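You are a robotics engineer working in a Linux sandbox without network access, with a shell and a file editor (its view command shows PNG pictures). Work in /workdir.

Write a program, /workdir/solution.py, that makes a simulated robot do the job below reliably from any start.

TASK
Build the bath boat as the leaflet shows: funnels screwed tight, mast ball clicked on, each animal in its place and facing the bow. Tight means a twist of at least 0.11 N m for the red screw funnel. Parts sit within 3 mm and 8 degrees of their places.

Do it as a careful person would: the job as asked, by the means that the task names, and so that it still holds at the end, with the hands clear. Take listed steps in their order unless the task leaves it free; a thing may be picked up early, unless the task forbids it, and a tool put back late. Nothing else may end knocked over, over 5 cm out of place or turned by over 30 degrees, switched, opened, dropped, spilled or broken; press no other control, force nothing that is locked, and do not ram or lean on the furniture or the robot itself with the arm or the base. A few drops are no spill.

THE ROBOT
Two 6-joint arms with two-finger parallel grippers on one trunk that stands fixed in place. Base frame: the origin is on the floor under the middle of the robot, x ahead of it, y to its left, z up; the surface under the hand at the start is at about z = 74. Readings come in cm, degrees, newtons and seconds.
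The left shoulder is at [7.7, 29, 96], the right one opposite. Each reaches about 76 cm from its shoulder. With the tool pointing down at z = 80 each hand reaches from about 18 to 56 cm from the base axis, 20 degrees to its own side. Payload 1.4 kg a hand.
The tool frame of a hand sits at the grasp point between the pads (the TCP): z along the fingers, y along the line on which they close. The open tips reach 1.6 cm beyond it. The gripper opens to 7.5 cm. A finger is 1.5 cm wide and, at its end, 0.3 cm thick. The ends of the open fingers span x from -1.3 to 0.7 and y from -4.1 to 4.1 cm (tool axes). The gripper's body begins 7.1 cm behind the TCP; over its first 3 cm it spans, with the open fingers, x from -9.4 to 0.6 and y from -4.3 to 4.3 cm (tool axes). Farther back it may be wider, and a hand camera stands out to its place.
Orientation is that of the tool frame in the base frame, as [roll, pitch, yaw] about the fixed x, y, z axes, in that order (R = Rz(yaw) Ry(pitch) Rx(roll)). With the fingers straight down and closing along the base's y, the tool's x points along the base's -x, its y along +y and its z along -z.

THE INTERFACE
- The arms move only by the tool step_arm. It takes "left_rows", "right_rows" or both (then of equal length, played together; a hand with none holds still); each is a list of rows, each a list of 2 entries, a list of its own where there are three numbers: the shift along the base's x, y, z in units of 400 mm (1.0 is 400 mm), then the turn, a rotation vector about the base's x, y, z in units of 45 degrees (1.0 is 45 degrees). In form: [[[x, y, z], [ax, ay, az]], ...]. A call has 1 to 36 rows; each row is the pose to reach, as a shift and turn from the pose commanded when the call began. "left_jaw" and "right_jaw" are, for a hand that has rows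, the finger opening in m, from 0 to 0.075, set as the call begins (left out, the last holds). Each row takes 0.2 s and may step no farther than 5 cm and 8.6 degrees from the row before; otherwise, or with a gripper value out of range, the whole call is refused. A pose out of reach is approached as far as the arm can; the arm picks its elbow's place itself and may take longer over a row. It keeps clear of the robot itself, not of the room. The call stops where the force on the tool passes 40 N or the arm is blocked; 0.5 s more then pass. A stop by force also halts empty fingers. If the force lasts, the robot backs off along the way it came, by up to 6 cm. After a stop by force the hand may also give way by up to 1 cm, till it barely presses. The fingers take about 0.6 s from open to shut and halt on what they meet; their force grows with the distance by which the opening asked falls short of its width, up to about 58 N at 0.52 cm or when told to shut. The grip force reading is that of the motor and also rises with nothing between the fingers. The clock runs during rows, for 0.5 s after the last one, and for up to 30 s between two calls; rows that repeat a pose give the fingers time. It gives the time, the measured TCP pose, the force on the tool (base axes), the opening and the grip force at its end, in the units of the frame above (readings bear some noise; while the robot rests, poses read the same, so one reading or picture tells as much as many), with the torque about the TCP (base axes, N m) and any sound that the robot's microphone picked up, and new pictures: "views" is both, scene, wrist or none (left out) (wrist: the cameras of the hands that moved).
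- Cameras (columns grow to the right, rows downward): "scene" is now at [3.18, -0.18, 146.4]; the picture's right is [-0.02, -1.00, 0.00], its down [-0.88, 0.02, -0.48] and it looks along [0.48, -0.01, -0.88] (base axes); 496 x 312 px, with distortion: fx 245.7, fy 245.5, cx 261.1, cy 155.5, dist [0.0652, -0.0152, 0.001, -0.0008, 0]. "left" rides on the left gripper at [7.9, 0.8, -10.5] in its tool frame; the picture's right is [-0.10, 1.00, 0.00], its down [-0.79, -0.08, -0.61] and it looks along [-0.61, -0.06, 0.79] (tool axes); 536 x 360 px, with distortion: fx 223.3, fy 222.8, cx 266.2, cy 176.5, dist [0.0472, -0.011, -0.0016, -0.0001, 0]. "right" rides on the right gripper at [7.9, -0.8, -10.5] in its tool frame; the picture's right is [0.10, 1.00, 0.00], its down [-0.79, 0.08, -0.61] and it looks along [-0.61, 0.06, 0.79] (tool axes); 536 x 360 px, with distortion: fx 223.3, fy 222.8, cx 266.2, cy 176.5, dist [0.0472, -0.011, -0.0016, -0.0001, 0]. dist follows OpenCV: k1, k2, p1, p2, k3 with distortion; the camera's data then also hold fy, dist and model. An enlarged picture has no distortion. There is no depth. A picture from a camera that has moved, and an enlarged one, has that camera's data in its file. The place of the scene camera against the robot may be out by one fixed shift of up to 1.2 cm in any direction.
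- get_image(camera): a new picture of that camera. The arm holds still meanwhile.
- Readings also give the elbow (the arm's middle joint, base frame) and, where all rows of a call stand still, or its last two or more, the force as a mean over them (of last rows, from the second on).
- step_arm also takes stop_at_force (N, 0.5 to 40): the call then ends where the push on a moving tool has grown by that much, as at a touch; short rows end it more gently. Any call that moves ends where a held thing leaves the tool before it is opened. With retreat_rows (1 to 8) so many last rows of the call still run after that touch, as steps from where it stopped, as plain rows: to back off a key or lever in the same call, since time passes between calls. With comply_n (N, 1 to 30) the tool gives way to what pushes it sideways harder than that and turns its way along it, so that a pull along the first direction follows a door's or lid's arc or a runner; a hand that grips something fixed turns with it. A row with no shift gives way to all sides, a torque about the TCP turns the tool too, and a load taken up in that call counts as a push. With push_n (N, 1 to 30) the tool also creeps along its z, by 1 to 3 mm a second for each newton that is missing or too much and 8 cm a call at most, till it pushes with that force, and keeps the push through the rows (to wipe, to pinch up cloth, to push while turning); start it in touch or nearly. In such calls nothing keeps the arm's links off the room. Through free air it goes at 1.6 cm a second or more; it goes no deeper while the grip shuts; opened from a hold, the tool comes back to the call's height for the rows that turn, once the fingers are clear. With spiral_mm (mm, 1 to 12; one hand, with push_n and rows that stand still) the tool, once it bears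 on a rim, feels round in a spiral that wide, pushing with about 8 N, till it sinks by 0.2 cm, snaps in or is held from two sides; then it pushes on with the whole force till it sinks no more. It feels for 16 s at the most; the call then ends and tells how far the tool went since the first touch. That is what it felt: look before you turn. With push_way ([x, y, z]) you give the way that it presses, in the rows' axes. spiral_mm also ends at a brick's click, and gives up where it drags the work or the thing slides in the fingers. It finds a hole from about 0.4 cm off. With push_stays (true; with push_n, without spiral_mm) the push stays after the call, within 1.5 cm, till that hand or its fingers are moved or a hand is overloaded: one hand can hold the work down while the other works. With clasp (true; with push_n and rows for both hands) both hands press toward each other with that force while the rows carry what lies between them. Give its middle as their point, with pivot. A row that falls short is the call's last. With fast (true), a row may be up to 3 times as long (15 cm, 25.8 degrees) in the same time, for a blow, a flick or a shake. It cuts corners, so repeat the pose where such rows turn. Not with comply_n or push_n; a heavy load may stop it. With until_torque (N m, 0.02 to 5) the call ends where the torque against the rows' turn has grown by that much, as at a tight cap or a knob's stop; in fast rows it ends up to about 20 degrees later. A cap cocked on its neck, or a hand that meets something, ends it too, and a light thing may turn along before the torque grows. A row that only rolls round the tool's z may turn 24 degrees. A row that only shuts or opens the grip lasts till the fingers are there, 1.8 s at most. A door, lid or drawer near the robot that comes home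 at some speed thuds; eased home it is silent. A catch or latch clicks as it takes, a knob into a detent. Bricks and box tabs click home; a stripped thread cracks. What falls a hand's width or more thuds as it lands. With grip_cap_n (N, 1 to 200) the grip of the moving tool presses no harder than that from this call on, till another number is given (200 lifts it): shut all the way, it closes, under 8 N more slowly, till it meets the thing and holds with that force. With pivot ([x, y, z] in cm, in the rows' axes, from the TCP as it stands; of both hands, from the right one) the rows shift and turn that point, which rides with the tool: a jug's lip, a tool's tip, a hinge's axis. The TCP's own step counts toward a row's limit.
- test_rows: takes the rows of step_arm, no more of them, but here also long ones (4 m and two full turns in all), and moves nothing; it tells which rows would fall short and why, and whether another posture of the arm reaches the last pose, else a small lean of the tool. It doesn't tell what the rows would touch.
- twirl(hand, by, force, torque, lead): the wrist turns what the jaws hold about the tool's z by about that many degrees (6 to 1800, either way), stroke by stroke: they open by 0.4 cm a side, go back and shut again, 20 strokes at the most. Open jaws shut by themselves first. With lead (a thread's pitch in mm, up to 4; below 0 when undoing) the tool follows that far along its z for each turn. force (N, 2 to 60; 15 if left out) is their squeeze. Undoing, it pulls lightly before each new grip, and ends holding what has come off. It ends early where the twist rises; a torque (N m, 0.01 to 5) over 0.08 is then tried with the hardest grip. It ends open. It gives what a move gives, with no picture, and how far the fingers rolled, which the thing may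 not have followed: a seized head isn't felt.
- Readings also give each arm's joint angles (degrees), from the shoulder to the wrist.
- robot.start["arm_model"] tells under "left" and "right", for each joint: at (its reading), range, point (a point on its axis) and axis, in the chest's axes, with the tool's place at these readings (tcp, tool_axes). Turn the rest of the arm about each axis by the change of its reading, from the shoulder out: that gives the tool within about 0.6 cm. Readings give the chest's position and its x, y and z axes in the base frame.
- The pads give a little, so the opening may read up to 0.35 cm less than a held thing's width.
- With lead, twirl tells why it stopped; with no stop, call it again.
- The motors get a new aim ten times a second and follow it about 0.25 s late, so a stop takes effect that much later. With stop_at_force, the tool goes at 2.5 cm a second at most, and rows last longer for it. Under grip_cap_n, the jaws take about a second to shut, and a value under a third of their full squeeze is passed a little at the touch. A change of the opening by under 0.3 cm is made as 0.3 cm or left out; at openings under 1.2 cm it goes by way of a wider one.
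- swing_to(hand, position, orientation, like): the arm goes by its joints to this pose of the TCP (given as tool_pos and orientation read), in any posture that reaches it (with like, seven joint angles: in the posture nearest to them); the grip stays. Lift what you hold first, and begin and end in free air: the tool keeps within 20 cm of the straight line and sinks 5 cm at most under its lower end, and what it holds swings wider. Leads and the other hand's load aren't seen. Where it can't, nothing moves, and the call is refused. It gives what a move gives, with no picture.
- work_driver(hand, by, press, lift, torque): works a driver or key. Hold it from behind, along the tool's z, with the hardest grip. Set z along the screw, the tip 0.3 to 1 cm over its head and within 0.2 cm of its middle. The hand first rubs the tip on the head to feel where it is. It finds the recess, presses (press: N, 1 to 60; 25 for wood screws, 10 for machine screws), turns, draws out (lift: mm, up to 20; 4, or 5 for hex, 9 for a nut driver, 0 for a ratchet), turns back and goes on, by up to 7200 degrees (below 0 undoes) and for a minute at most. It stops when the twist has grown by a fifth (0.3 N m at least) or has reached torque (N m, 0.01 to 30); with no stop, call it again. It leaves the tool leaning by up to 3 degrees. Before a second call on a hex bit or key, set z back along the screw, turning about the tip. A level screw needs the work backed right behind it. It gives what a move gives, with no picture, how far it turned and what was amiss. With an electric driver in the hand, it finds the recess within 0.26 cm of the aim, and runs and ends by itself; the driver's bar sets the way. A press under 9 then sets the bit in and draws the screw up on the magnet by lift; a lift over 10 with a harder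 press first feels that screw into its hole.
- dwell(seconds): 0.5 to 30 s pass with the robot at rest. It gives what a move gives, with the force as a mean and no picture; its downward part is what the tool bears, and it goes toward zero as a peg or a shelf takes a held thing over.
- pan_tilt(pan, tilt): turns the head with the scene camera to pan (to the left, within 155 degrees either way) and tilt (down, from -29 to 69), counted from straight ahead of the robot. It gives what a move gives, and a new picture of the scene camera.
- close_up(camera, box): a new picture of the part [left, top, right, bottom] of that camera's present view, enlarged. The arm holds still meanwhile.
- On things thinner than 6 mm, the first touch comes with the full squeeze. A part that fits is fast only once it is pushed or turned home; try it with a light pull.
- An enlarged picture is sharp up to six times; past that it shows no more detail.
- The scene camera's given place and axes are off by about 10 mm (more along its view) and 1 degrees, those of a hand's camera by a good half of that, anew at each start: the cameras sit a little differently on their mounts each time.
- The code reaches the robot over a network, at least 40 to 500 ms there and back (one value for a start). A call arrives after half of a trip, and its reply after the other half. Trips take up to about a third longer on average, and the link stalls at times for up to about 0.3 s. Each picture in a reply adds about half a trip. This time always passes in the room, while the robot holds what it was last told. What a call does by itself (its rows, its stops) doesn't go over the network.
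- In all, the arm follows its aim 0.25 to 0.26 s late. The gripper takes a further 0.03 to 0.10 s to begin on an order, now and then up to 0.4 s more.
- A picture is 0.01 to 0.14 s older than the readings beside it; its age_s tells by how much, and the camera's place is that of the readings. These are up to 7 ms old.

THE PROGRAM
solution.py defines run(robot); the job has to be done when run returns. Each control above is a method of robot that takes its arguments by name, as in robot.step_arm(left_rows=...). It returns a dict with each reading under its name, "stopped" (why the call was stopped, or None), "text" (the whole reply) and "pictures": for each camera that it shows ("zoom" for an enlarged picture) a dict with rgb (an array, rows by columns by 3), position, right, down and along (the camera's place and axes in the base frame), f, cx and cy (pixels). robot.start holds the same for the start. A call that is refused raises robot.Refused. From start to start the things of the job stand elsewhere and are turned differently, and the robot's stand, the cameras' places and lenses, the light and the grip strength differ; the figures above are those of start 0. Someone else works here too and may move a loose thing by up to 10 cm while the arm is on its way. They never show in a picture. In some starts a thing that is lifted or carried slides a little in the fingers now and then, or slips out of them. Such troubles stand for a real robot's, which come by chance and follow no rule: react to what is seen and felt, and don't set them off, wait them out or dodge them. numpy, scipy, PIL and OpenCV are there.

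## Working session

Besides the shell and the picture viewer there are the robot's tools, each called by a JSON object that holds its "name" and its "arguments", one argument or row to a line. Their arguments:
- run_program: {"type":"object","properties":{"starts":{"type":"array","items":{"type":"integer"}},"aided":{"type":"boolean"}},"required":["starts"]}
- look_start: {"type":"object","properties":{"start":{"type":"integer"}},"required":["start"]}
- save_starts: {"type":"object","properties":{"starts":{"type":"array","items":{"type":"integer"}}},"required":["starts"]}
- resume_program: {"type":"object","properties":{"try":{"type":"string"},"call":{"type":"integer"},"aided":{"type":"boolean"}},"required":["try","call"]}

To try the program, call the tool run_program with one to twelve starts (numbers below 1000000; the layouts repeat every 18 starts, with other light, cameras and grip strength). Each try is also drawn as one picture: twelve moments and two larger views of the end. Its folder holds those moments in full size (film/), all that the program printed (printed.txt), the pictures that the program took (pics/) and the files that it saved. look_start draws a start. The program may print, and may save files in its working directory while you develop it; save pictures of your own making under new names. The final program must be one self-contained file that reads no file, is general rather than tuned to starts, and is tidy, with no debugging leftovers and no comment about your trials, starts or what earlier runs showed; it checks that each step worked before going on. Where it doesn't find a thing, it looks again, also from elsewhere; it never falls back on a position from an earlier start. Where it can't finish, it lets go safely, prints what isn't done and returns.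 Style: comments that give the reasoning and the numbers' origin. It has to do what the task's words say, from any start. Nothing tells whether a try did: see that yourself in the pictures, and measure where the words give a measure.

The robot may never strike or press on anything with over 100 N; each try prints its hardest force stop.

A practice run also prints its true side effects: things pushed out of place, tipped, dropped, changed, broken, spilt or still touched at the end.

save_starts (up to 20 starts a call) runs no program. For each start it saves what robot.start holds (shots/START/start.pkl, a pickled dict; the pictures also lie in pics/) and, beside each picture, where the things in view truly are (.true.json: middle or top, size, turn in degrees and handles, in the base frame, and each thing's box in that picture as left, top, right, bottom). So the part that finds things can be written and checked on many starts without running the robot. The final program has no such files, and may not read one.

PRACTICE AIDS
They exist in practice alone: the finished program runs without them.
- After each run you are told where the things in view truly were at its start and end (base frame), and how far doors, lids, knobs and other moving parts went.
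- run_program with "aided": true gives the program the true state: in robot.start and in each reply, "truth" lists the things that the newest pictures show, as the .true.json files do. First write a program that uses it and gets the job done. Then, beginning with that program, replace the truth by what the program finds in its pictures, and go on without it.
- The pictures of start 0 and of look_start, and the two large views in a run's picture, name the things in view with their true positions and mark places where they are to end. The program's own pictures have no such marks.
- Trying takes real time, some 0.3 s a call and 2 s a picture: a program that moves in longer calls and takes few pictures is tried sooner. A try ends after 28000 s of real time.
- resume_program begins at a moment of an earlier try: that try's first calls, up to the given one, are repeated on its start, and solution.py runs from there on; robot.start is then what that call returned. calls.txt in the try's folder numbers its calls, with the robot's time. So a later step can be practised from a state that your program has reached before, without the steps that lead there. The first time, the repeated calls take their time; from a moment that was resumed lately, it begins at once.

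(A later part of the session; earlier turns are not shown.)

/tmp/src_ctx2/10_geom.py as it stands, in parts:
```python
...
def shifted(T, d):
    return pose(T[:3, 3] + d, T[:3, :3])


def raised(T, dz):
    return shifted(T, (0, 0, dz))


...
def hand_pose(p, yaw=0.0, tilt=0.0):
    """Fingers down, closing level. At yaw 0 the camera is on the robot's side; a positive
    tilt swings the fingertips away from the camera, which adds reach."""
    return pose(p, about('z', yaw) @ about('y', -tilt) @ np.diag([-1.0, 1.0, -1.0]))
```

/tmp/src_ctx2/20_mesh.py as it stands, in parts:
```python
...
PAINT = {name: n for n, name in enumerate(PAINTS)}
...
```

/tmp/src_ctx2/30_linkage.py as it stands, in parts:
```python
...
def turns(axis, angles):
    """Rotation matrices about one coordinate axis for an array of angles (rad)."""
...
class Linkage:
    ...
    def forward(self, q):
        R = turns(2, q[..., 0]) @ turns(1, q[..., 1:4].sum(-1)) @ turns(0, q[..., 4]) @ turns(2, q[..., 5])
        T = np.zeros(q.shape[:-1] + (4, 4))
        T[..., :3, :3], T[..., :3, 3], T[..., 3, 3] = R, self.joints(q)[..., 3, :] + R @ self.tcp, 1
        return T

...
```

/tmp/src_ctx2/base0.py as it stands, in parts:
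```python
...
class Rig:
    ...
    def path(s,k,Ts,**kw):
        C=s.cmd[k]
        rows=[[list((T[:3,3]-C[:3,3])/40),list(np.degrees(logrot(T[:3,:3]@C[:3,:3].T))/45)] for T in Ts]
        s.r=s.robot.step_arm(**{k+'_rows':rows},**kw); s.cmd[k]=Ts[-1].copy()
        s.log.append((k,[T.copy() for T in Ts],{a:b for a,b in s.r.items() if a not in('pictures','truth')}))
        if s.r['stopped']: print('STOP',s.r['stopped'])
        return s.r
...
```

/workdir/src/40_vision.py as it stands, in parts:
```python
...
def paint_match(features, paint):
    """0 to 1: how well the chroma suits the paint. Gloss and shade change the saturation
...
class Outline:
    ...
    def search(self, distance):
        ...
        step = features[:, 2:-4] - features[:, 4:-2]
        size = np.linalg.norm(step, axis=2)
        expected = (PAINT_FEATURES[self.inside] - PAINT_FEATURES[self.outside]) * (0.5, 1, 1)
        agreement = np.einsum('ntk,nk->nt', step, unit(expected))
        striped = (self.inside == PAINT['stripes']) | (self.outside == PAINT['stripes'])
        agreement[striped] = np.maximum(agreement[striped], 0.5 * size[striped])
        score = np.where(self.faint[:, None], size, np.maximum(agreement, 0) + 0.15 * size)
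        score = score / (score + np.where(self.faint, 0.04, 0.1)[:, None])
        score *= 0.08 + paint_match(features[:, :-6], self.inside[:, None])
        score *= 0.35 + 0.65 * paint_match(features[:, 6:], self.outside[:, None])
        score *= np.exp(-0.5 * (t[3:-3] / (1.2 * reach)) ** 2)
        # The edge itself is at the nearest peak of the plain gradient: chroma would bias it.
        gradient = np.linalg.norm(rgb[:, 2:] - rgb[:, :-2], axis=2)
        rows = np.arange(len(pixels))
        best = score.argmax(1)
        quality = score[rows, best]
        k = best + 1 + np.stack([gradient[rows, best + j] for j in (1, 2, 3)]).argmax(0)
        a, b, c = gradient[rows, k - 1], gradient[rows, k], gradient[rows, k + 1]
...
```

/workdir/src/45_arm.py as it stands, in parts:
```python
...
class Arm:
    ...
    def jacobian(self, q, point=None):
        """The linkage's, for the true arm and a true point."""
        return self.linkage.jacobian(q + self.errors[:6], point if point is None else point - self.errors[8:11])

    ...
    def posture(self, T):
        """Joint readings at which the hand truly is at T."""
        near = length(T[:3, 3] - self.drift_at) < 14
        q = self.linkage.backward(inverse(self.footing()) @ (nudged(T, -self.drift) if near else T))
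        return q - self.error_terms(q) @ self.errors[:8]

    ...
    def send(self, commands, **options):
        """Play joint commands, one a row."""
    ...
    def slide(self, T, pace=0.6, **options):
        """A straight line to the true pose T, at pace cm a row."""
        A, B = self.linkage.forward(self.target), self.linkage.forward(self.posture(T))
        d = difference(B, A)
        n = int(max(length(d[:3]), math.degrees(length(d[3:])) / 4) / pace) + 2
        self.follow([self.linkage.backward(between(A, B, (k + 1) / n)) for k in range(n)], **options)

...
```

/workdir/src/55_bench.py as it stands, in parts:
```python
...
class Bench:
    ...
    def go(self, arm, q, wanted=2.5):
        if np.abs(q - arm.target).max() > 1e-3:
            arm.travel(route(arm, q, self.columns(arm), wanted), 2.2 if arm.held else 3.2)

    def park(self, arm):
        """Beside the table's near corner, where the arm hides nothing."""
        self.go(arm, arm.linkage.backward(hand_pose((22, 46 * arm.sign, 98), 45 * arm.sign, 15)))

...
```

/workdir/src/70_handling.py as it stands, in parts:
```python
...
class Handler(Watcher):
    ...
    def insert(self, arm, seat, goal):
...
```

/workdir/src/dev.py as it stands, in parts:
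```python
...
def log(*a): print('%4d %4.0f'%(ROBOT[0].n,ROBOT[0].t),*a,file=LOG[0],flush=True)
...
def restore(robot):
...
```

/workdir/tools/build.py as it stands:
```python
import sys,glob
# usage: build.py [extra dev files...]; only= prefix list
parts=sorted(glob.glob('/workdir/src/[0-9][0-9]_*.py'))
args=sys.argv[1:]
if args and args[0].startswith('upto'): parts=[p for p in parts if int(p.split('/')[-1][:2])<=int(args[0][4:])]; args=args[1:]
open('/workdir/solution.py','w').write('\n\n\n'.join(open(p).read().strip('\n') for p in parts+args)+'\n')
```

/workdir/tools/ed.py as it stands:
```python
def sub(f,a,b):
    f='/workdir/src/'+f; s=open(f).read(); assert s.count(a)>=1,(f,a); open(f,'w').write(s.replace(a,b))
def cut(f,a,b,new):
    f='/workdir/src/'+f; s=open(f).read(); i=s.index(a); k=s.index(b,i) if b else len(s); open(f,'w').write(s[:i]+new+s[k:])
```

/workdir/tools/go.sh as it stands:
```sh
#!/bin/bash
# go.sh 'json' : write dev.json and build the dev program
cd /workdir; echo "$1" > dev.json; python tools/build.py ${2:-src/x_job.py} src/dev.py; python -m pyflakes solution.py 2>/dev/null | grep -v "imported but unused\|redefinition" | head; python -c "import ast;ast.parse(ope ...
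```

View /workdir/pics/a.png

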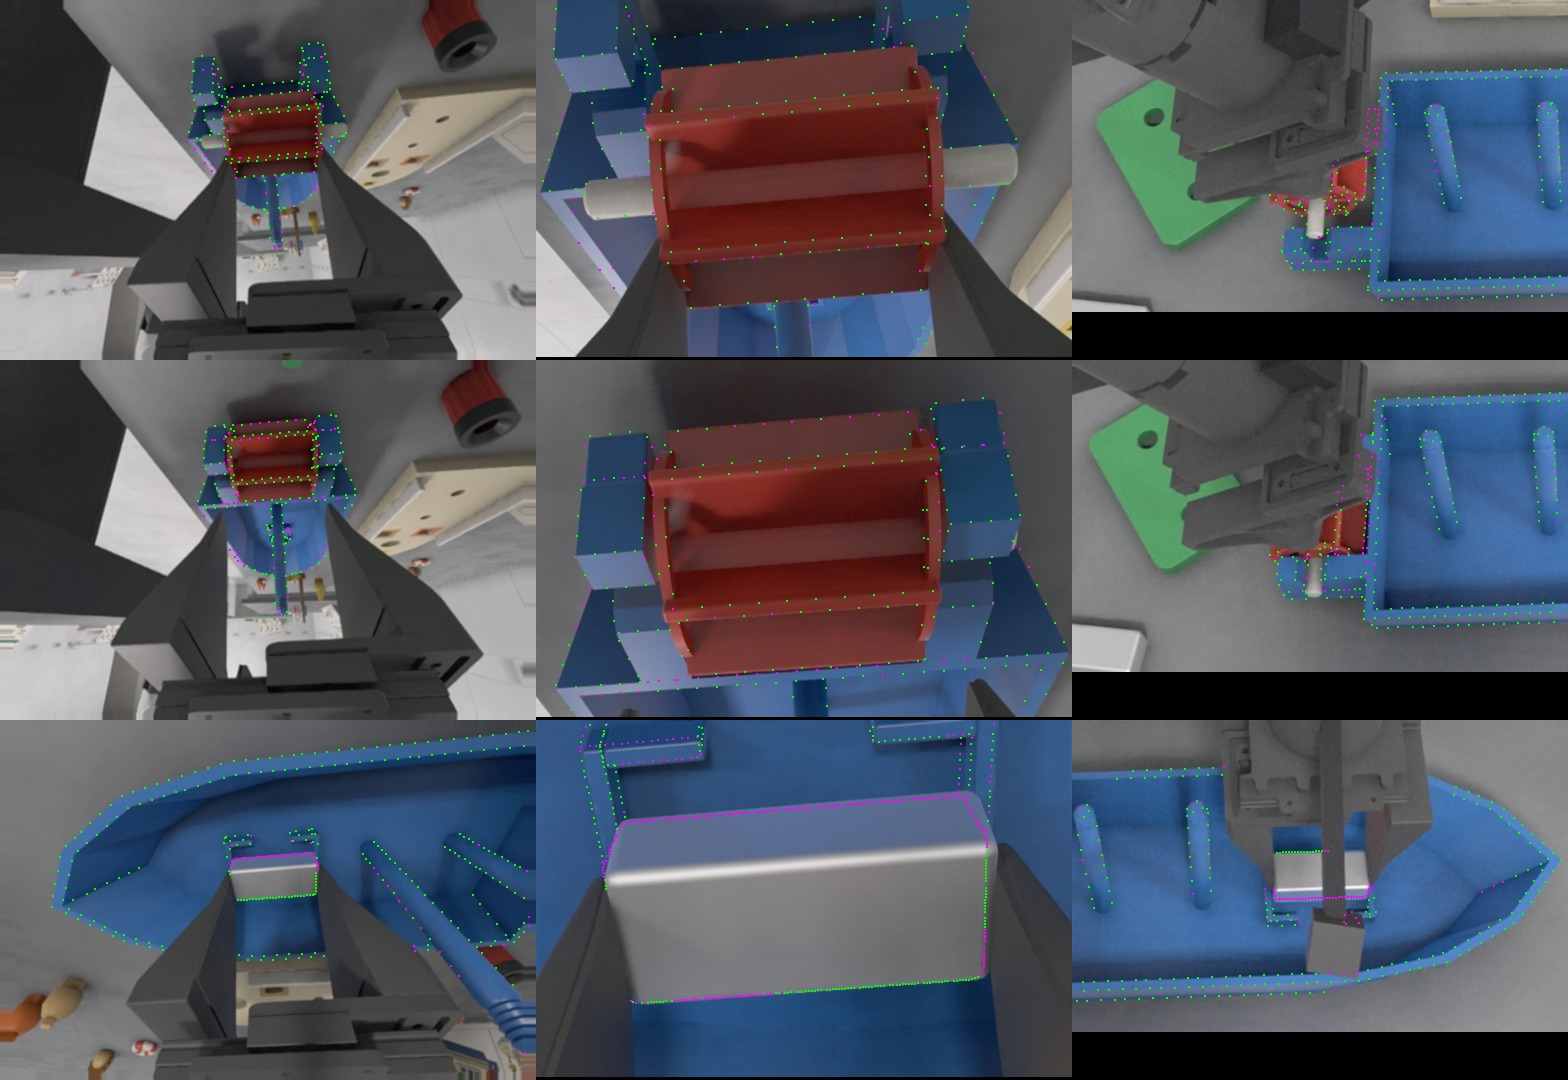

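```bash
cd /workdir; python - <<'E'
import sys; sys.path.insert(0,'tools')
from ed import *
sub('40_vision.py',"        score *= 0.08 + paint_match(features[:, :-6], self.inside[:, None])\n","""        mirror = 0.7 * (self.inside == PAINT['steel'])[:, None]   # steel takes on the colours around it
        score *= 0.08 + np.maximum(paint_match(features[:, :-6], self.inside[:, None]), mirror)
""")
E
cat > src/x_str.py <<'E'
def run(robot):
    B,step=restore(robot); arm=B.arms[0]; arm.bias=np.zeros(6); B.park(B.arms[1]); rng=np.random.default_rng(1)
    def stroke(q,rise,toplead,down,dwell,first):
        J = turns(2, -q[0]) @ arm.jacobian(q)[:3]; out,_,up=J[:,1:4]@arm.BACKINGS.T
        back=np.radians([0.45,0,0,0,0,1]); back[1:4]=arm.BACKINGS[np.argmin((out/.05)**2+((up-rise)/.15)**2+(arm.BACKINGS.sum(1)/.03)**2)]
        back[4]=np.clip(-(J[1]@back)/J[1,4],-.03,.03); lead=np.sign(back)*arm.BAND; top=q+back
        arm.send([(arm.target+top)/2+lead]+[top+toplead*lead]*dwell+first*[top]+[q+back*(1-(k+1)/down)-lead for k in range(down)]); arm.target=q
        return np.concatenate([np.degrees(arm.q-q),10*(arm.linkage.forward(arm.q)-arm.linkage.forward(q))[:3,3]])
    for T in (hand_pose((33.8,14.8,86),-90,30),hand_pose((34,-5,88),0,0),hand_pose((52,25,92),0,25)):
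        q0=arm.posture(T); B.go(arm,q0); log('posture',np.degrees(q0))
        for v in ((1.2,1.5,3,2,0),(1.2,1,3,2,0),(1.2,1,5,2,0),(1.2,1,2,2,1),(2,1,4,2,0)):
            E=[]
            for k in range(6):
                if k%2: arm.slide(raised(T,.9 if k%4==1 else -.8))
                E.append(stroke(arm.posture(shifted(T,rng.normal(0,.1,3))),*v))
            E=np.array(E); log(v,'mean',E.mean(0).round(1),'sd',E.std(0),'J2',E[:,1].round(1))
E
tools/go.sh '{"resume":"runs/014_start2/ck02.pkl"}' src/x_str.py
```

```text
(no output)
```

{"name": "resume_program", "arguments": {
  "try": "runs/014_start2",
  "call": 145
}}

```text
start 2: the program ran to its end; ended at 466 s after 139 calls; force stops 0; side effects: none; picture: runs/016_start2/film.png
truly, at the start (base frame, cm): blue boat hull middle [51.8, -6.9, 80.1], turned -94.0 degrees; steel ballast bar middle [27.6, 24.1, 74.8], turned -97.0 degrees; cream boat deck middle [35.4, -5.9, 75.4], turned -82.0 degrees; white boat cabin middle [33.8, 32.5, 76.0], turned -16.0 degrees; green cabin roof middle [37.1, 21.5, 74.5], turned 35.0 degrees; brown boat mast middle [39.4, -37.2, 80.3], turned -83.0 degrees; striped lifebuoy middle [38.8, -43.4, 74.6], turned 113.0 degrees; striped lifebuoy middle [66.0, -27.5, 74.6], turned -107.0 degrees; yellow pennant middle [37.1, -31.1, 75.5], turned -140.0 degrees; giraffe body middle [45.5, -45.0, 77.4], turned -128.0 degrees; giraffe head middle [48.1, -57.9, 75.8], turned 165.0 degrees; lion body middle [48.4, -28.3, 76.3], turned 144.0 degrees; lion head middle [68.5, -35.1, 75.8], turned 3.0 degrees; fox body middle [51.2, -34.5, 76.3], turned 91.0 degrees; fox head middle [28.6, -41.1, 75.7], turned 52.0 degrees; red screw funnel middle [45.6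, 14.1, 75.8], turned 12.0 degrees
truly, at the end (base frame, cm): blue boat hull middle [34.2, -2.1, 80.1], turned -90.0 degrees; steel ballast bar middle [27.6, 24.1, 74.8], turned -97.0 degrees; red paddle wheel middle [54.2, 29.1, 76.1], turned -40.0 degrees; cream boat deck middle [51.9, -6.4, 75.4], turned -90.0 degrees; white boat cabin middle [33.8, 32.5, 76.0], turned -16.0 degrees; green cabin roof middle [37.1, 21.5, 74.5], turned 35.0 degrees; brown boat mast middle [39.4, -37.2, 80.3], turned -83.0 degrees; striped lifebuoy middle [38.8, -43.4, 74.6], turned 113.0 degrees; striped lifebuoy middle [66.0, -27.5, 74.6], turned -107.0 degrees; yellow pennant middle [37.1, -31.1, 75.5], turned -140.0 degrees; giraffe body middle [45.5, -45.0, 77.4], turned -128.0 degrees; giraffe head middle [48.1, -57.9, 75.8], turned 165.0 degrees; lion body middle [48.4, -28.3, 76.3], turned 144.0 degrees; lion head middle [68.5, -35.1, 75.8], turned 3.0 degrees; fox body middle [51.2, -34.5, 76.3], turned 91.0 degrees; fox head middle [28.6, -41.1, 75.7], turned 52.0 degrees
```

```bash
cd /workdir; cut -c11-220 runs/016*/log.txt
```

```text
posture [-20.45  10.44 108.37  49.45  29.9   65.28]
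(1.2, 1.5, 3, 2, 0) mean [ 0.1  0.2 -0.2  0.1 -0.1 -0.   0.9  0.5 -0.2] sd [0.08 0.11 0.18 0.2  0.06 0.14 0.38 0.36 0.42] J2 [0.3 0.1 0.2 0.1 0.4 0.1]
(1.2, 1, 3, 2, 0) mean [ 0.1  0.1 -0.2  0.2 -0.   0.1  0.3  0.5 -0.1] sd [0.1  0.05 0.14 0.19 0.12 0.24 0.3  0.39 0.43] J2 [0.1 0.1 0.1 0.1 0.2 0.1]
(1.2, 1, 5, 2, 0) mean [ 0.   0.1 -0.2  0.2 -0.1  0.   0.2  0.3 -0. ] sd [0.08 0.1  0.07 0.11 0.13 0.15 0.34 0.3  0.46] J2 [ 0.1  0.1 -0.   0.3  0.1  0.2]
(1.2, 1, 2, 2, 1) mean [ 0.   0.1 -0.1  0.1 -0.1 -0.   0.2  0.2 -0.4] sd [0.08 0.11 0.22 0.29 0.12 0.17 0.55 0.36 0.69] J2 [0.  0.1 0.1 0.4 0.1 0.2]
(2, 1, 4, 2, 0) mean [ 0.1  0.   0.   0.  -0.1  0.1 -0.   0.5 -0.3] sd [0.09 0.22 0.2  0.12 0.19 0.19 0.62 0.61 0.31] J2 [ 0.3 -0.2 -0.2 -0.1 -0.1  0.3]
posture [-46.57  51.73  38.49  89.07   2.1  -47.95]
(1.2, 1.5, 3, 2, 0) mean [ 0.  -0.4  0.4 -0.5 -0.  -0.   0.8 -0.3  0.9] sd [0.04 0.29 0.47 0.28 0.17 0.12 0.65 0.27 1.06] J2 [-0.8 -0.  -0.1 -0.7 -0.2 -0.4]
(1.2, 1, 3, 2, 0) mean [-0.1 -0.3  0.4 -0.4 -0.  -0.   0.  -0.6  0.6] sd [0.06 0.16 0.25 0.23 0.12 0.11 0.46 0.26 1.37] J2 [-0.4 -0.4 -0.1 -0.  -0.4 -0.3]
(1.2, 1, 5, 2, 0) mean [-0.1 -0.1  0.2 -0.2 -0.   0.  -0.2 -0.3  0.2] sd [0.09 0.11 0.18 0.19 0.17 0.18 0.45 0.51 0.99] J2 [-0.  -0.2 -0.1  0.  -0.3 -0.2]
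(1.2, 1, 2, 2, 1) mean [ 0.  -0.2  0.3 -0.4  0.   0.   0.7 -0.4  0.3] sd [0.05 0.2  0.34 0.18 0.1  0.14 0.59 0.33 1.71] J2 [ 0.1 -0.1 -0.5 -0.4 -0.3 -0. ]
(2, 1, 4, 2, 0) mean [-0.  -0.3  0.6 -0.6  0.  -0.   0.2 -0.4 -0.4] sd [0.05 0.25 0.23 0.16 0.14 0.1  0.25 0.32 1.13] J2 [-0.6  0.1 -0.2 -0.4 -0.4 -0. ]
posture [-6.33 31.05 65.58 58.01 -0.81 -7.15]
(1.2, 1.5, 3, 2, 0) mean [ 0.1 -0.2  0.2 -0.2  0.  -0.   0.4  0.7  0.9] sd [0.05 0.06 0.27 0.16 0.13 0.11 0.74 0.38 1.13] J2 [-0.3 -0.3 -0.2 -0.2 -0.1 -0.1]
(1.2, 1, 3, 2, 0) mean [ 0.  -0.   0.2 -0.3 -0.1 -0.1  0.4  0.1 -0.3] sd [0.06 0.13 0.23 0.13 0.08 0.06 0.76 0.29 1.37] J2 [ 0.1 -0.3 -0.  -0.2  0.1  0. ]
(1.2, 1, 5, 2, 0) mean [ 0.1 -0.1  0.1 -0.2 -0.  -0.1  0.5  0.4  0.5] sd [0.07 0.14 0.23 0.19 0.1  0.11 0.4  0.34 0.29] J2 [-0.1 -0.3 -0.1  0.  -0.2  0.1]
(1.2, 1, 2, 2, 1) mean [ 0.1 -0.2  0.2 -0.3 -0.1  0.   0.5  0.7  1.2] sd [0.08 0.09 0.23 0.22 0.12 0.11 0.43 0.88 0.9 ] J2 [-0.2 -0.1 -0.1 -0.3 -0.3 -0.3]
(2, 1, 4, 2, 0) mean [ 0.  -0.1 -0.  -0.1  0.  -0.   0.4 -0.   0.6] sd [0.03 0.06 0.21 0.2  0.16 0.1  0.41 0.53 0.98] J2 [ 0.   0.  -0.1 -0.1 -0.1 -0.1]
end, real 106 s
```

```bash
cd /workdir; ls; ls src tools; wc -l src/*.py
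```

```text
F.json
P.json
cams.pkl
dev.json
pics
runs
scenes.pkl
shots
sight.pkl
solution.py
src
start0
tools
src:
10_geom.py
20_mesh.py
25_shapes.py
30_linkage.py
35_parts.py
40_vision.py
42_eyes.py
45_arm.py
50_room.py
55_bench.py
60_planner.py
65_watch.py
70_handling.py
80_job.py
base0.py
dev.py
dev_models.py
kin0.py
x_cal.py
x_cam.py
x_job.py
x_pos.py
x_setup.py
x_str.py
x_tiles.py

tools:
ba.py
build.py
ed.py
fake.py
fba.py
go.sh
lay.py
lib.py
rect.py
refine.py
sheet.py
show.sh
t1.py
t10.py
t11.py
t12.py
t13.py
t14.py
t15.py
t16.py
t17.py
t2.py
t3.py
t4.py
t5.py
t6.py
t7.py
t8.py
t9.py
v.py
    98 src/10_geom.py
   113 src/20_mesh.py
   182 src/25_shapes.py
    89 src/30_linkage.py
    97 src/35_parts.py
   347 src/40_vision.py
   199 src/42_eyes.py
   184 src/45_arm.py
   131 src/50_room.py
   194 src/55_bench.py
   155 src/60_planner.py
   121 src/65_watch.py
   112 src/70_handling.py
    38 src/80_job.py
    38 src/base0.py
    93 src/dev.py
   118 src/dev_models.py
    21 src/kin0.py
    64 src/x_cal.py
    21 src/x_cam.py
     9 src/x_job.py
    39 src/x_pos.py
     2 src/x_setup.py
    16 src/x_str.py
    15 src/x_tiles.py
  2496 total
```

```bash
cd /workdir; cat src/10_geom.py src/20_mesh.py src/25_shapes.py
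```

```text
import itertools
import math

import cv2
import numpy as np

cv2.setNumThreads(1)

TABLE = 74.0   # height of the table top in the base frame (cm)


# --------------------------------------------------------------------------
# Poses: 4 x 4 matrices in cm. Angles given as numbers are degrees.
# --------------------------------------------------------------------------

def rotation(vector):
    return cv2.Rodrigues(np.asarray(vector, float))[0]


def rotation_vector(R):
    v = 0.5 * np.array([R[2, 1] - R[1, 2], R[0, 2] - R[2, 0], R[1, 0] - R[0, 1]])
    sine, cosine = math.sqrt(v @ v), 0.5 * (R[0, 0] + R[1, 1] + R[2, 2] - 1)
    if cosine < -0.99:
        return cv2.Rodrigues(np.ascontiguousarray(R))[0].ravel()
    return v * (math.atan2(sine, cosine) / sine if sine > 1e-9 else 1.0)


def about(axis, degrees):
    return rotation(np.eye(3)['xyz'.index(axis)] * math.radians(degrees))


def pose(p=(0, 0, 0), R=None):
    T = np.eye(4)
    T[:3, 3] = p
    if R is not None:
        T[:3, :3] = R
    return T


def upright(x, y, z, yaw=0.0):
    return pose((x, y, z), about('z', yaw))


def inverse(T):
    return pose(-T[:3, :3].T @ T[:3, 3], T[:3, :3].T)


def apply(T, points):
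    return np.asarray(points, float) @ T[:3, :3].T + T[:3, 3]


def shifted(T, d):
    return pose(T[:3, 3] + d, T[:3, :3])


def raised(T, dz):
    return shifted(T, (0, 0, dz))


def difference(A, B):
    """Shift (cm) and turn (rad) that take pose B to pose A, in their common axes."""
    return np.concatenate([A[:3, 3] - B[:3, 3], rotation_vector(A[:3, :3] @ B[:3, :3].T)])


def nudged(T, d):
    return pose(T[:3, 3] + d[:3], rotation(d[3:]) @ T[:3, :3])


def between(A, B, share):
    return nudged(A, difference(B, A) * share)


def yaw_of(T):
    return math.degrees(math.atan2(T[1, 0], T[0, 0]))


def lean_of(T):
    return math.degrees(math.acos(min(1.0, max(-1.0, T[2, 2]))))


def wrapped(degrees, period=360.0):
    return (degrees + period / 2) % period - period / 2


def length(v):
    return float(np.linalg.norm(v))


def unit(v):
    return v / np.maximum(np.linalg.norm(v, axis=-1, keepdims=True), 1e-12)


def hand_pose(p, yaw=0.0, tilt=0.0):
    """Fingers down, closing level. At yaw 0 the camera is on the robot's side; a positive
    tilt swings the fingertips away from the camera, which adds reach."""
    return pose(p, about('z', yaw) @ about('y', -tilt) @ np.diag([-1.0, 1.0, -1.0]))


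# --------------------------------------------------------------------------
# Shapes: meshes whose outlines and creases are compared with the pictures
# --------------------------------------------------------------------------

# Colours as they look once the table has been made neutral grey (RGB).
PAINTS = {
    'table': (100, 100, 100), 'blue': (34, 66, 112), 'cream': (166, 153, 128),
    'white': (168, 164, 156), 'steel': (140, 140, 138), 'black': (42, 41, 41),
    'red': (124, 38, 33), 'green': (42, 100, 54), 'yellow': (160, 128, 36),
    'orange': (150, 76, 33), 'tan': (136, 100, 62), 'brown': (84, 52, 31),
    'navy': (32, 44, 60), 'shade': (90, 82, 65), 'stripes': (160, 104, 98), 'any': (55, 55, 55)}
PAINT = {name: n for n, name in enumerate(PAINTS)}


def circle(r, x=0.0, y=0.0, n=32):
    a = np.arange(n) * 2 * np.pi / n
    return np.column_stack([x + r * np.cos(a), y + r * np.sin(a)])


def rectangle(dx, dy, x=0.0, y=0.0, radius=0.0):
    signs = [(1, 1), (-1, 1), (-1, -1), (1, -1)]
    if not radius:
        return np.array(signs) * (dx / 2, dy / 2) + (x, y)
    arcs = [circle(radius, sx * (dx / 2 - radius), sy * (dy / 2 - radius), 20)[np.arange(5 * k, 5 * k + 6) % 20]
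            for k, (sx, sy) in enumerate(signs)]
    return np.vstack(arcs) + (x, y)


def level(outline, z):
    return np.column_stack([outline, np.full(len(outline), z)])


class Shape:
    """Faces hide things; edges are what is looked for. Each edge knows the face to its left
    and to its right as seen from outside."""

    def __init__(self):
        self.vertices = np.zeros((0, 3))
        self.triangles = np.zeros((0, 3), int)
        self.face_paint = np.zeros(0, int)
        self.edges = np.zeros((0, 2), int)
        self.normals = np.zeros((0, 2, 3))
        self.paints = np.zeros((0, 2), int)
        self.sharp = np.zeros(0, bool)

    def _add(self, vertices, triangles, face_paint, edges, normals, paints, sharp):
        n = len(self.vertices)
        self.vertices = np.vstack([self.vertices, vertices])
        self.triangles = np.vstack([self.triangles, triangles + n])
        self.face_paint = np.concatenate([self.face_paint, face_paint])
        self.edges = np.vstack([self.edges, edges + n])
        self.normals = np.vstack([self.normals, normals])
        self.paints = np.vstack([self.paints, paints])
        self.sharp = np.concatenate([self.sharp, sharp])
        return self

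    def loft(self, rings, paint, T=None, creases=True):
        """A skin over rings (anticlockwise seen from above, from the bottom up), closed at
        both ends. paint is one name, or one for each band between two rings."""
        rings = np.array(rings, float)
        bands = [paint] * (len(rings) - 1) if isinstance(paint, str) else list(paint)
        bands = np.array([PAINT[name] for name in [bands[0]] + bands + [bands[-1]]])
        ends = [np.broadcast_to(ring.mean(0), (1,) + ring.shape) for ring in (rings[0], rings[-1])]
        V = np.concatenate([ends[0], rings, ends[1]])
        if T is not None:
            V = apply(T, V)
        m, n = V.shape[:2]
        at = np.arange(m * n).reshape(m, n)
        after, W = np.roll(at, -1, 1), np.roll(V, -1, 1)
        area = np.cross(W[1:] - V[:-1], V[1:] - W[:-1])
        N, colour = unit(area), np.repeat(bands[:, None], n, 1)
        triangles = np.concatenate([np.stack([at[:-1], after[:-1], after[1:]], -1)[1:],
                                    np.stack([at[:-1], after[1:], at[1:]], -1)[:-1]]).reshape(-1, 3)
        face_paint = np.concatenate([colour[1:], colour[:-1]]).ravel()
        edges = np.concatenate([np.stack([at[1:-1], after[1:-1]], -1),
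                                np.stack([at[1:-2], at[2:-1]], -1)]).reshape(-1, 2)
        normals = np.concatenate([np.stack([N[1:], N[:-1]], 2),
                                  np.stack([np.roll(N, 1, 1), N], 2)[1:-1]]).reshape(-1, 2, 3)
        paints = np.concatenate([np.stack([colour[1:], colour[:-1]], -1),
                                 np.stack([colour, colour], -1)[1:-1]]).reshape(-1, 2)
        bend = np.sum(normals[:, 0] * normals[:, 1], 1)
        sharp = (creases & (bend < 0.6)) | (paints[:, 0] != paints[:, 1])
        return self._add(V.reshape(-1, 3), triangles, face_paint, edges, normals, paints, sharp)

    def lathe(self, profile, paint, T=None, n=32, creases=True):
        """A body of revolution from (radius, height) pairs."""
        return self.loft([level(circle(max(r, 1e-3), n=n), z) for r, z in profile], paint, T, creases)

    def ring(self, profile, paint, T=None, creases=True):
        """A body of revolution with a hole: the profile is a closed loop."""
        first, n = len(self.triangles), 32
        self.lathe(list(profile) + [profile[0]], paint, T, n, creases)
        lids = first + len(profile) * n + np.arange(2 * n)
        self.triangles, self.face_paint = np.delete(self.triangles, lids, 0), np.delete(self.face_paint, lids)
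        return self

    def prism(self, outline, bottom, top, paint, T=None):
        return self.loft([level(outline, bottom), level(outline, top)], paint, T)

    def ball(self, centre, r, paint, n=12):
        a = np.linspace(0, np.pi, n // 2 + 2)
        return self.lathe(np.column_stack([r * np.sin(a), -r * np.cos(a)]), paint, pose(centre), n, False)

    def mark(self, outline, z, inside, outside, T=None):
        """A closed line on a flat face: the rim of a hole or of a painted patch."""
        T = np.eye(4) if T is None else T
        n = len(outline)
        edges = np.column_stack([np.arange(n), np.roll(np.arange(n), -1)])
        return self._add(apply(T, level(outline, z)), np.zeros((0, 3), int), np.zeros(0, int), edges,
                         np.tile(T[:3, 2], (n, 2, 1)), np.tile([PAINT[inside], PAINT[outside]], (n, 1)),
                         np.ones(n, bool))


# --------------------------------------------------------------------------
# The parts' shapes (cm), measured in close-up pictures. Each stands on z = 0;
# on the boat x points to the bow and y to port.
# --------------------------------------------------------------------------

POSTS = (-10.2, -4.8)                                   # x of the hull's two posts
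SOCKETS = {'fox': (0.1, 2.8), 'lion': (0.1, -2.8), 'giraffe': (9.7, 0.0)}
FUR = {'fox': 'orange', 'lion': 'tan', 'giraffe': 'yellow'}   # also the colour of its socket
MAST_X = 4.8
DECK_TOP, SOCKET_DEPTH, PEG = 1.46, 0.9, 0.88            # PEG: height of a body's square neck peg
FORWARD = about('y', 90)      # takes a shape's axis to x
SIDEWAYS = about('x', 90)     # takes a shape's y to z


def boat_outline(port_side):
    half = np.array(port_side, float)
    return np.vstack([half * (1, -1), half[-2::-1]])


GUNWALE = boat_outline([(-14, 6), (2.93, 6), (7.49, 5.19), (11.28, 3.20), (14, 0)])


def hull_shape():
    keel = boat_outline([(-14, 5.04), (1.79, 5.04), (5.80, 4.07), (8.67, 2.33), (11.05, 0)])
    wall = boat_outline([(1, -1), (-0.1, -1), (-0.3, -1), (-0.7, -0.8), (-1.4, 0)]) * 0.45
    s = Shape().loft([level(keel, 0), level(GUNWALE, 4.5), level(GUNWALE + wall, 4.5), level(keel + wall, 0.40)],
                     'blue')
    s.sharp[3 * len(keel):4 * len(keel)] = False
    for x in POSTS:
        s.lathe([(0.49, 0.2), (0.49, 11.97), (0.29, 12.30)], 'blue', pose((x, 0, 0)), 24)
    for y in (2.7, -3.9):
        for side, end in ((-1, -18.5), (1, -14)):
            cheek = [(end, 2.78), (-16.8 + side * 0.45, 2.78), (-16.8 + side * 0.45, 4.08),
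                     (-16.8 + side * 0.73, 4.5), (end, 4.5)]
            s.prism(np.array(cheek[::-side]), y, y + 1.2, 'blue', pose(R=SIDEWAYS))
        s.prism(rectangle(4.5, 1.13, -16.25, 2.215), y, y + 1.2, 'blue', pose(R=SIDEWAYS))
    middle, long, wide, rib, stub, top = 1.57, 5.20, 2.40, 0.30, 1.38, 1.20   # the ballast's cradle
    for sx in (1, -1):
        s.prism(rectangle(rib, wide + 2 * rib, middle + sx * (long + rib) / 2), 0.4, top, 'blue')
        for sy in (1, -1):
            s.prism(rectangle(stub, rib, middle + sx * (long - stub) / 2, sy * (wide + rib) / 2), 0.4, top, 'blue')
    return s


def deck_shape():
    top = DECK_TOP
    s = Shape().prism(GUNWALE, 0, top, 'cream').mark(circle(1.46, MAST_X), top, 'shade', 'cream')
    for side in (1, -1):
        s.prism(rectangle(15.95, 0.46, -5.50, side * 5.61), top, 2.8, 'white')
    for x in POSTS:
        s.mark(circle(0.57, x), top, 'shade', 'cream')
    frame, socket = 3.07, 1.90
    for animal, place in SOCKETS.items():
        s.mark(rectangle(frame, frame, *place), top, FUR[animal], 'cream')
        s.mark(rectangle(socket, socket, *place), top, 'shade', FUR[animal])
    return s


def cabin_shape():
    long, wide = 8.77, 5.17
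    s = Shape().prism(rectangle(long, wide, radius=0.54), 0, 4, 'white')
    for x in (-2.7, 2.7):
        s.mark(circle(0.57, x), 4, 'shade', 'white')
    for yaw in (0, 90, 180, 270):
        T = upright(0, 0, 2.33, yaw) @ pose(R=FORWARD)
        wall = (wide if yaw % 180 else long) / 2
        for y in np.array([-1, 0, 1] if yaw % 180 else [0]) * 2.60:
            s.mark(circle(0.86, 0, y, 24), wall + 0.04, 'yellow', 'white', T)
            s.mark(circle(0.58, 0, y, 24), wall + 0.08, 'navy', 'yellow', T)
    return s


def roof_shape():
    s = Shape().prism(rectangle(9.6, 5.8, radius=0.86), 0, 1, 'green')
    for x in (-2.7, 2.7):
        s.mark(circle(0.57, x), 1, 'green', 'green')
    return s


def ballast_shape():
    long, wide, high, bevel = 4.97, 2.17, 1.60, 0.10
    side, lid = rectangle(long, wide, radius=0.18), rectangle(long - 2 * bevel, wide - 2 * bevel, radius=0.1)
    return Shape().loft([level(lid, 0), level(side, bevel), level(side, high - bevel), level(lid, high)], 'steel')


def wheel_shape():
    """It rests on two of its six paddles, with the axle along y."""
    T = pose((0, 0, 2.11), SIDEWAYS)
    axle, reach, rim, inner = 0.39, 2.38, 2.01, 1.59
    s = Shape().lathe([(axle - 0.1, -4.3), (axle, -4.2), (axle, 4.2), (axle - 0.1, 4.3)], 'white', T, 20)
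    s.prism(circle(0.91, n=12), -2.5, 2.5, 'red', T)
    for k in range(6):
        s.prism(rectangle(reach - 0.4, 0.24, reach / 2 + 0.2), -2.5, 2.5, 'red', T @ upright(0, 0, 0, 60 * k))
    for z in (-2.5, 2.3):
        s.ring([(inner, z), (rim, z), (rim, z + 0.2), (inner, z + 0.2)], 'red', T)
    return s


def funnel_shape():
    foot, cap, band = 1.20, 1.23, 2.57
    return Shape().lathe([(foot, 0), (foot, band), (cap, band + 0.001), (cap, 3.6), (0.9, 3.6)],
                         ['red', 'black', 'black', 'black'])


def ball_shape():
    radius, middle = 1.07, 0.89
    a = np.linspace(math.acos(middle / radius), np.pi, 14)
    return Shape().lathe(np.column_stack([radius * np.sin(a), middle - radius * np.cos(a)]), 'red', creases=False)


def mast_shape():
    foot, step, shaft, shoulder, top = 1.40, 1.44, 0.49, 8.38, 0.32
    return Shape().lathe([(foot, 0), (foot, step), (shaft, step), (shaft, shoulder), (top, shoulder),
                          (top, 12.40), (0.12, 12.7)], 'brown')


def buoy_shape():
    a = np.arange(16) * np.pi / 8
    return Shape().ring(list(np.column_stack([1.25 + 0.63 * np.sin(a), 0.59 * (1 - np.cos(a))])), 'stripes',
                        creases=False)


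def pennant_shape():
    flange, step, tube, bore = 1.10, 0.48, 0.75, 0.37
    s = Shape().lathe([(flange, 0), (flange, step), (tube, step), (tube, 3), (bore, 3), (bore, 1)], 'yellow')
    return s.prism(np.array([(-3.78, 2.08), (-0.6, 0.75), (-0.6, 3.00)]), -0.1, 0.1, 'yellow', pose(R=SIDEWAYS))


def body_shape(animal):
    profile = [(1.17, 0.90), (1.40, 1.28), (1.40, 2.81), (1.11, 3.32), (0.90, 3.70)]
    if animal == 'giraffe':
        profile.append((0.75, profile[-1][1] + 2.2))
    plinth, peg, tip, neck = 1.79, 0.81, 0.72, profile[-1][1]
    s = Shape().prism(rectangle(plinth, plinth), 0, profile[0][1], FUR[animal])
    s.lathe(profile, FUR[animal], creases=False)
    return s.loft([level(rectangle(peg, peg), neck), level(rectangle(peg, peg), neck + 0.80),
                   level(rectangle(tip, tip), neck + PEG)], FUR[animal])


def head_shape(animal):
    fur = FUR[animal]
    s = Shape().lathe([(0.96, 0), (1.27, 0.33), (1.37, 0.60), (1.40, 1.19), (1.29, 1.85), (0.97, 2.28),
                       (0.60, 2.55), (0, 2.70)], fur, creases=False)
    tip, snout, nose = {'fox': (0.25, 2.25, 2.41), 'giraffe': (0.50, 2.20, 2.18), 'lion': (0.50, 1.68, 1.68)}[animal]
    s.lathe([(0.68, 1.15), (tip, snout)], 'white', pose((0, 0, 0.98), FORWARD), 20, False)
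    s.ball((nose, 0, 1.07), 0.20, 'black')
    for side in (1, -1):
        s.ball((1.1, side * 0.6, 1.8), 0.15, 'black')
        if animal == 'fox':
            s.loft([level(circle(0.47, 0, side * 0.75, 12), 2.03), level(circle(0.05, 0, side * 0.75, 12), 3.36)],
                   fur, creases=False)
        if animal == 'giraffe':
            s.ball((0, side * 1.12, 2.30), 0.34, fur).ball((0, side * 0.42, 3.25), 0.24, 'brown')
            s.prism(circle(0.13, 0, side * 0.42, 10), 2.5, 3.2, fur)
        if animal == 'lion':
            s.ball((0.32, side * 0.66, 2.38), 0.36, fur)
    if animal == 'lion':
        mane = circle(1, n=24) * np.tile([1.77, 1.62], 12)[:, None]
        s.prism(mane, -0.30, 0.30, 'brown', pose((-0.34, 0, 1.75), FORWARD))
    return s


# A finger in the tool's axes, from its root to its tip: z, x of its back and of its front
# (camera) edge, y of its inner and of its outer face.
FINGER = np.array([(-6.45, -7.0, 0.65, 0.41, 2.30), (-3.95, -5.45, 0.62, 0.25, 1.86),
                   (-2.45, -4.05, 0.60, 0.15, 1.25), (-1.25, -2.95, 0.58, 0.08, 0.77),
                   (0.37, -1.55, 0.57, 0.00, 0.49), (1.45, -0.31, 0.54, 0.01, 0.31),
                   (1.60, -0.27, 0.50, 0.06, 0.16)])


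def finger_shape(side):
    rings = [level((np.array([(front, inner), (front, outer), (back, min(outer, inner + 0.15)), (back, inner)])
                    * (1, side))[::side], z) for z, back, front, inner, outer in FINGER]
    s = Shape().loft(rings, ['any'] + ['black'] * (len(rings) - 2))
    s.sharp[:] = False
    return s


def hand_shape():
    """The gripper's body, wrist and camera stalk, only as something that hides other things."""
    s = Shape().prism(rectangle(10.6, 10, -4.1), -11, -6.6, 'any').prism(circle(3.6, -4.4, n=10), -27, -11, 'any')
    return s.prism(circle(0.8, n=6), 0, 6.5, 'any', pose((-1.5, 0, -13.2), about('y', 78)))
```

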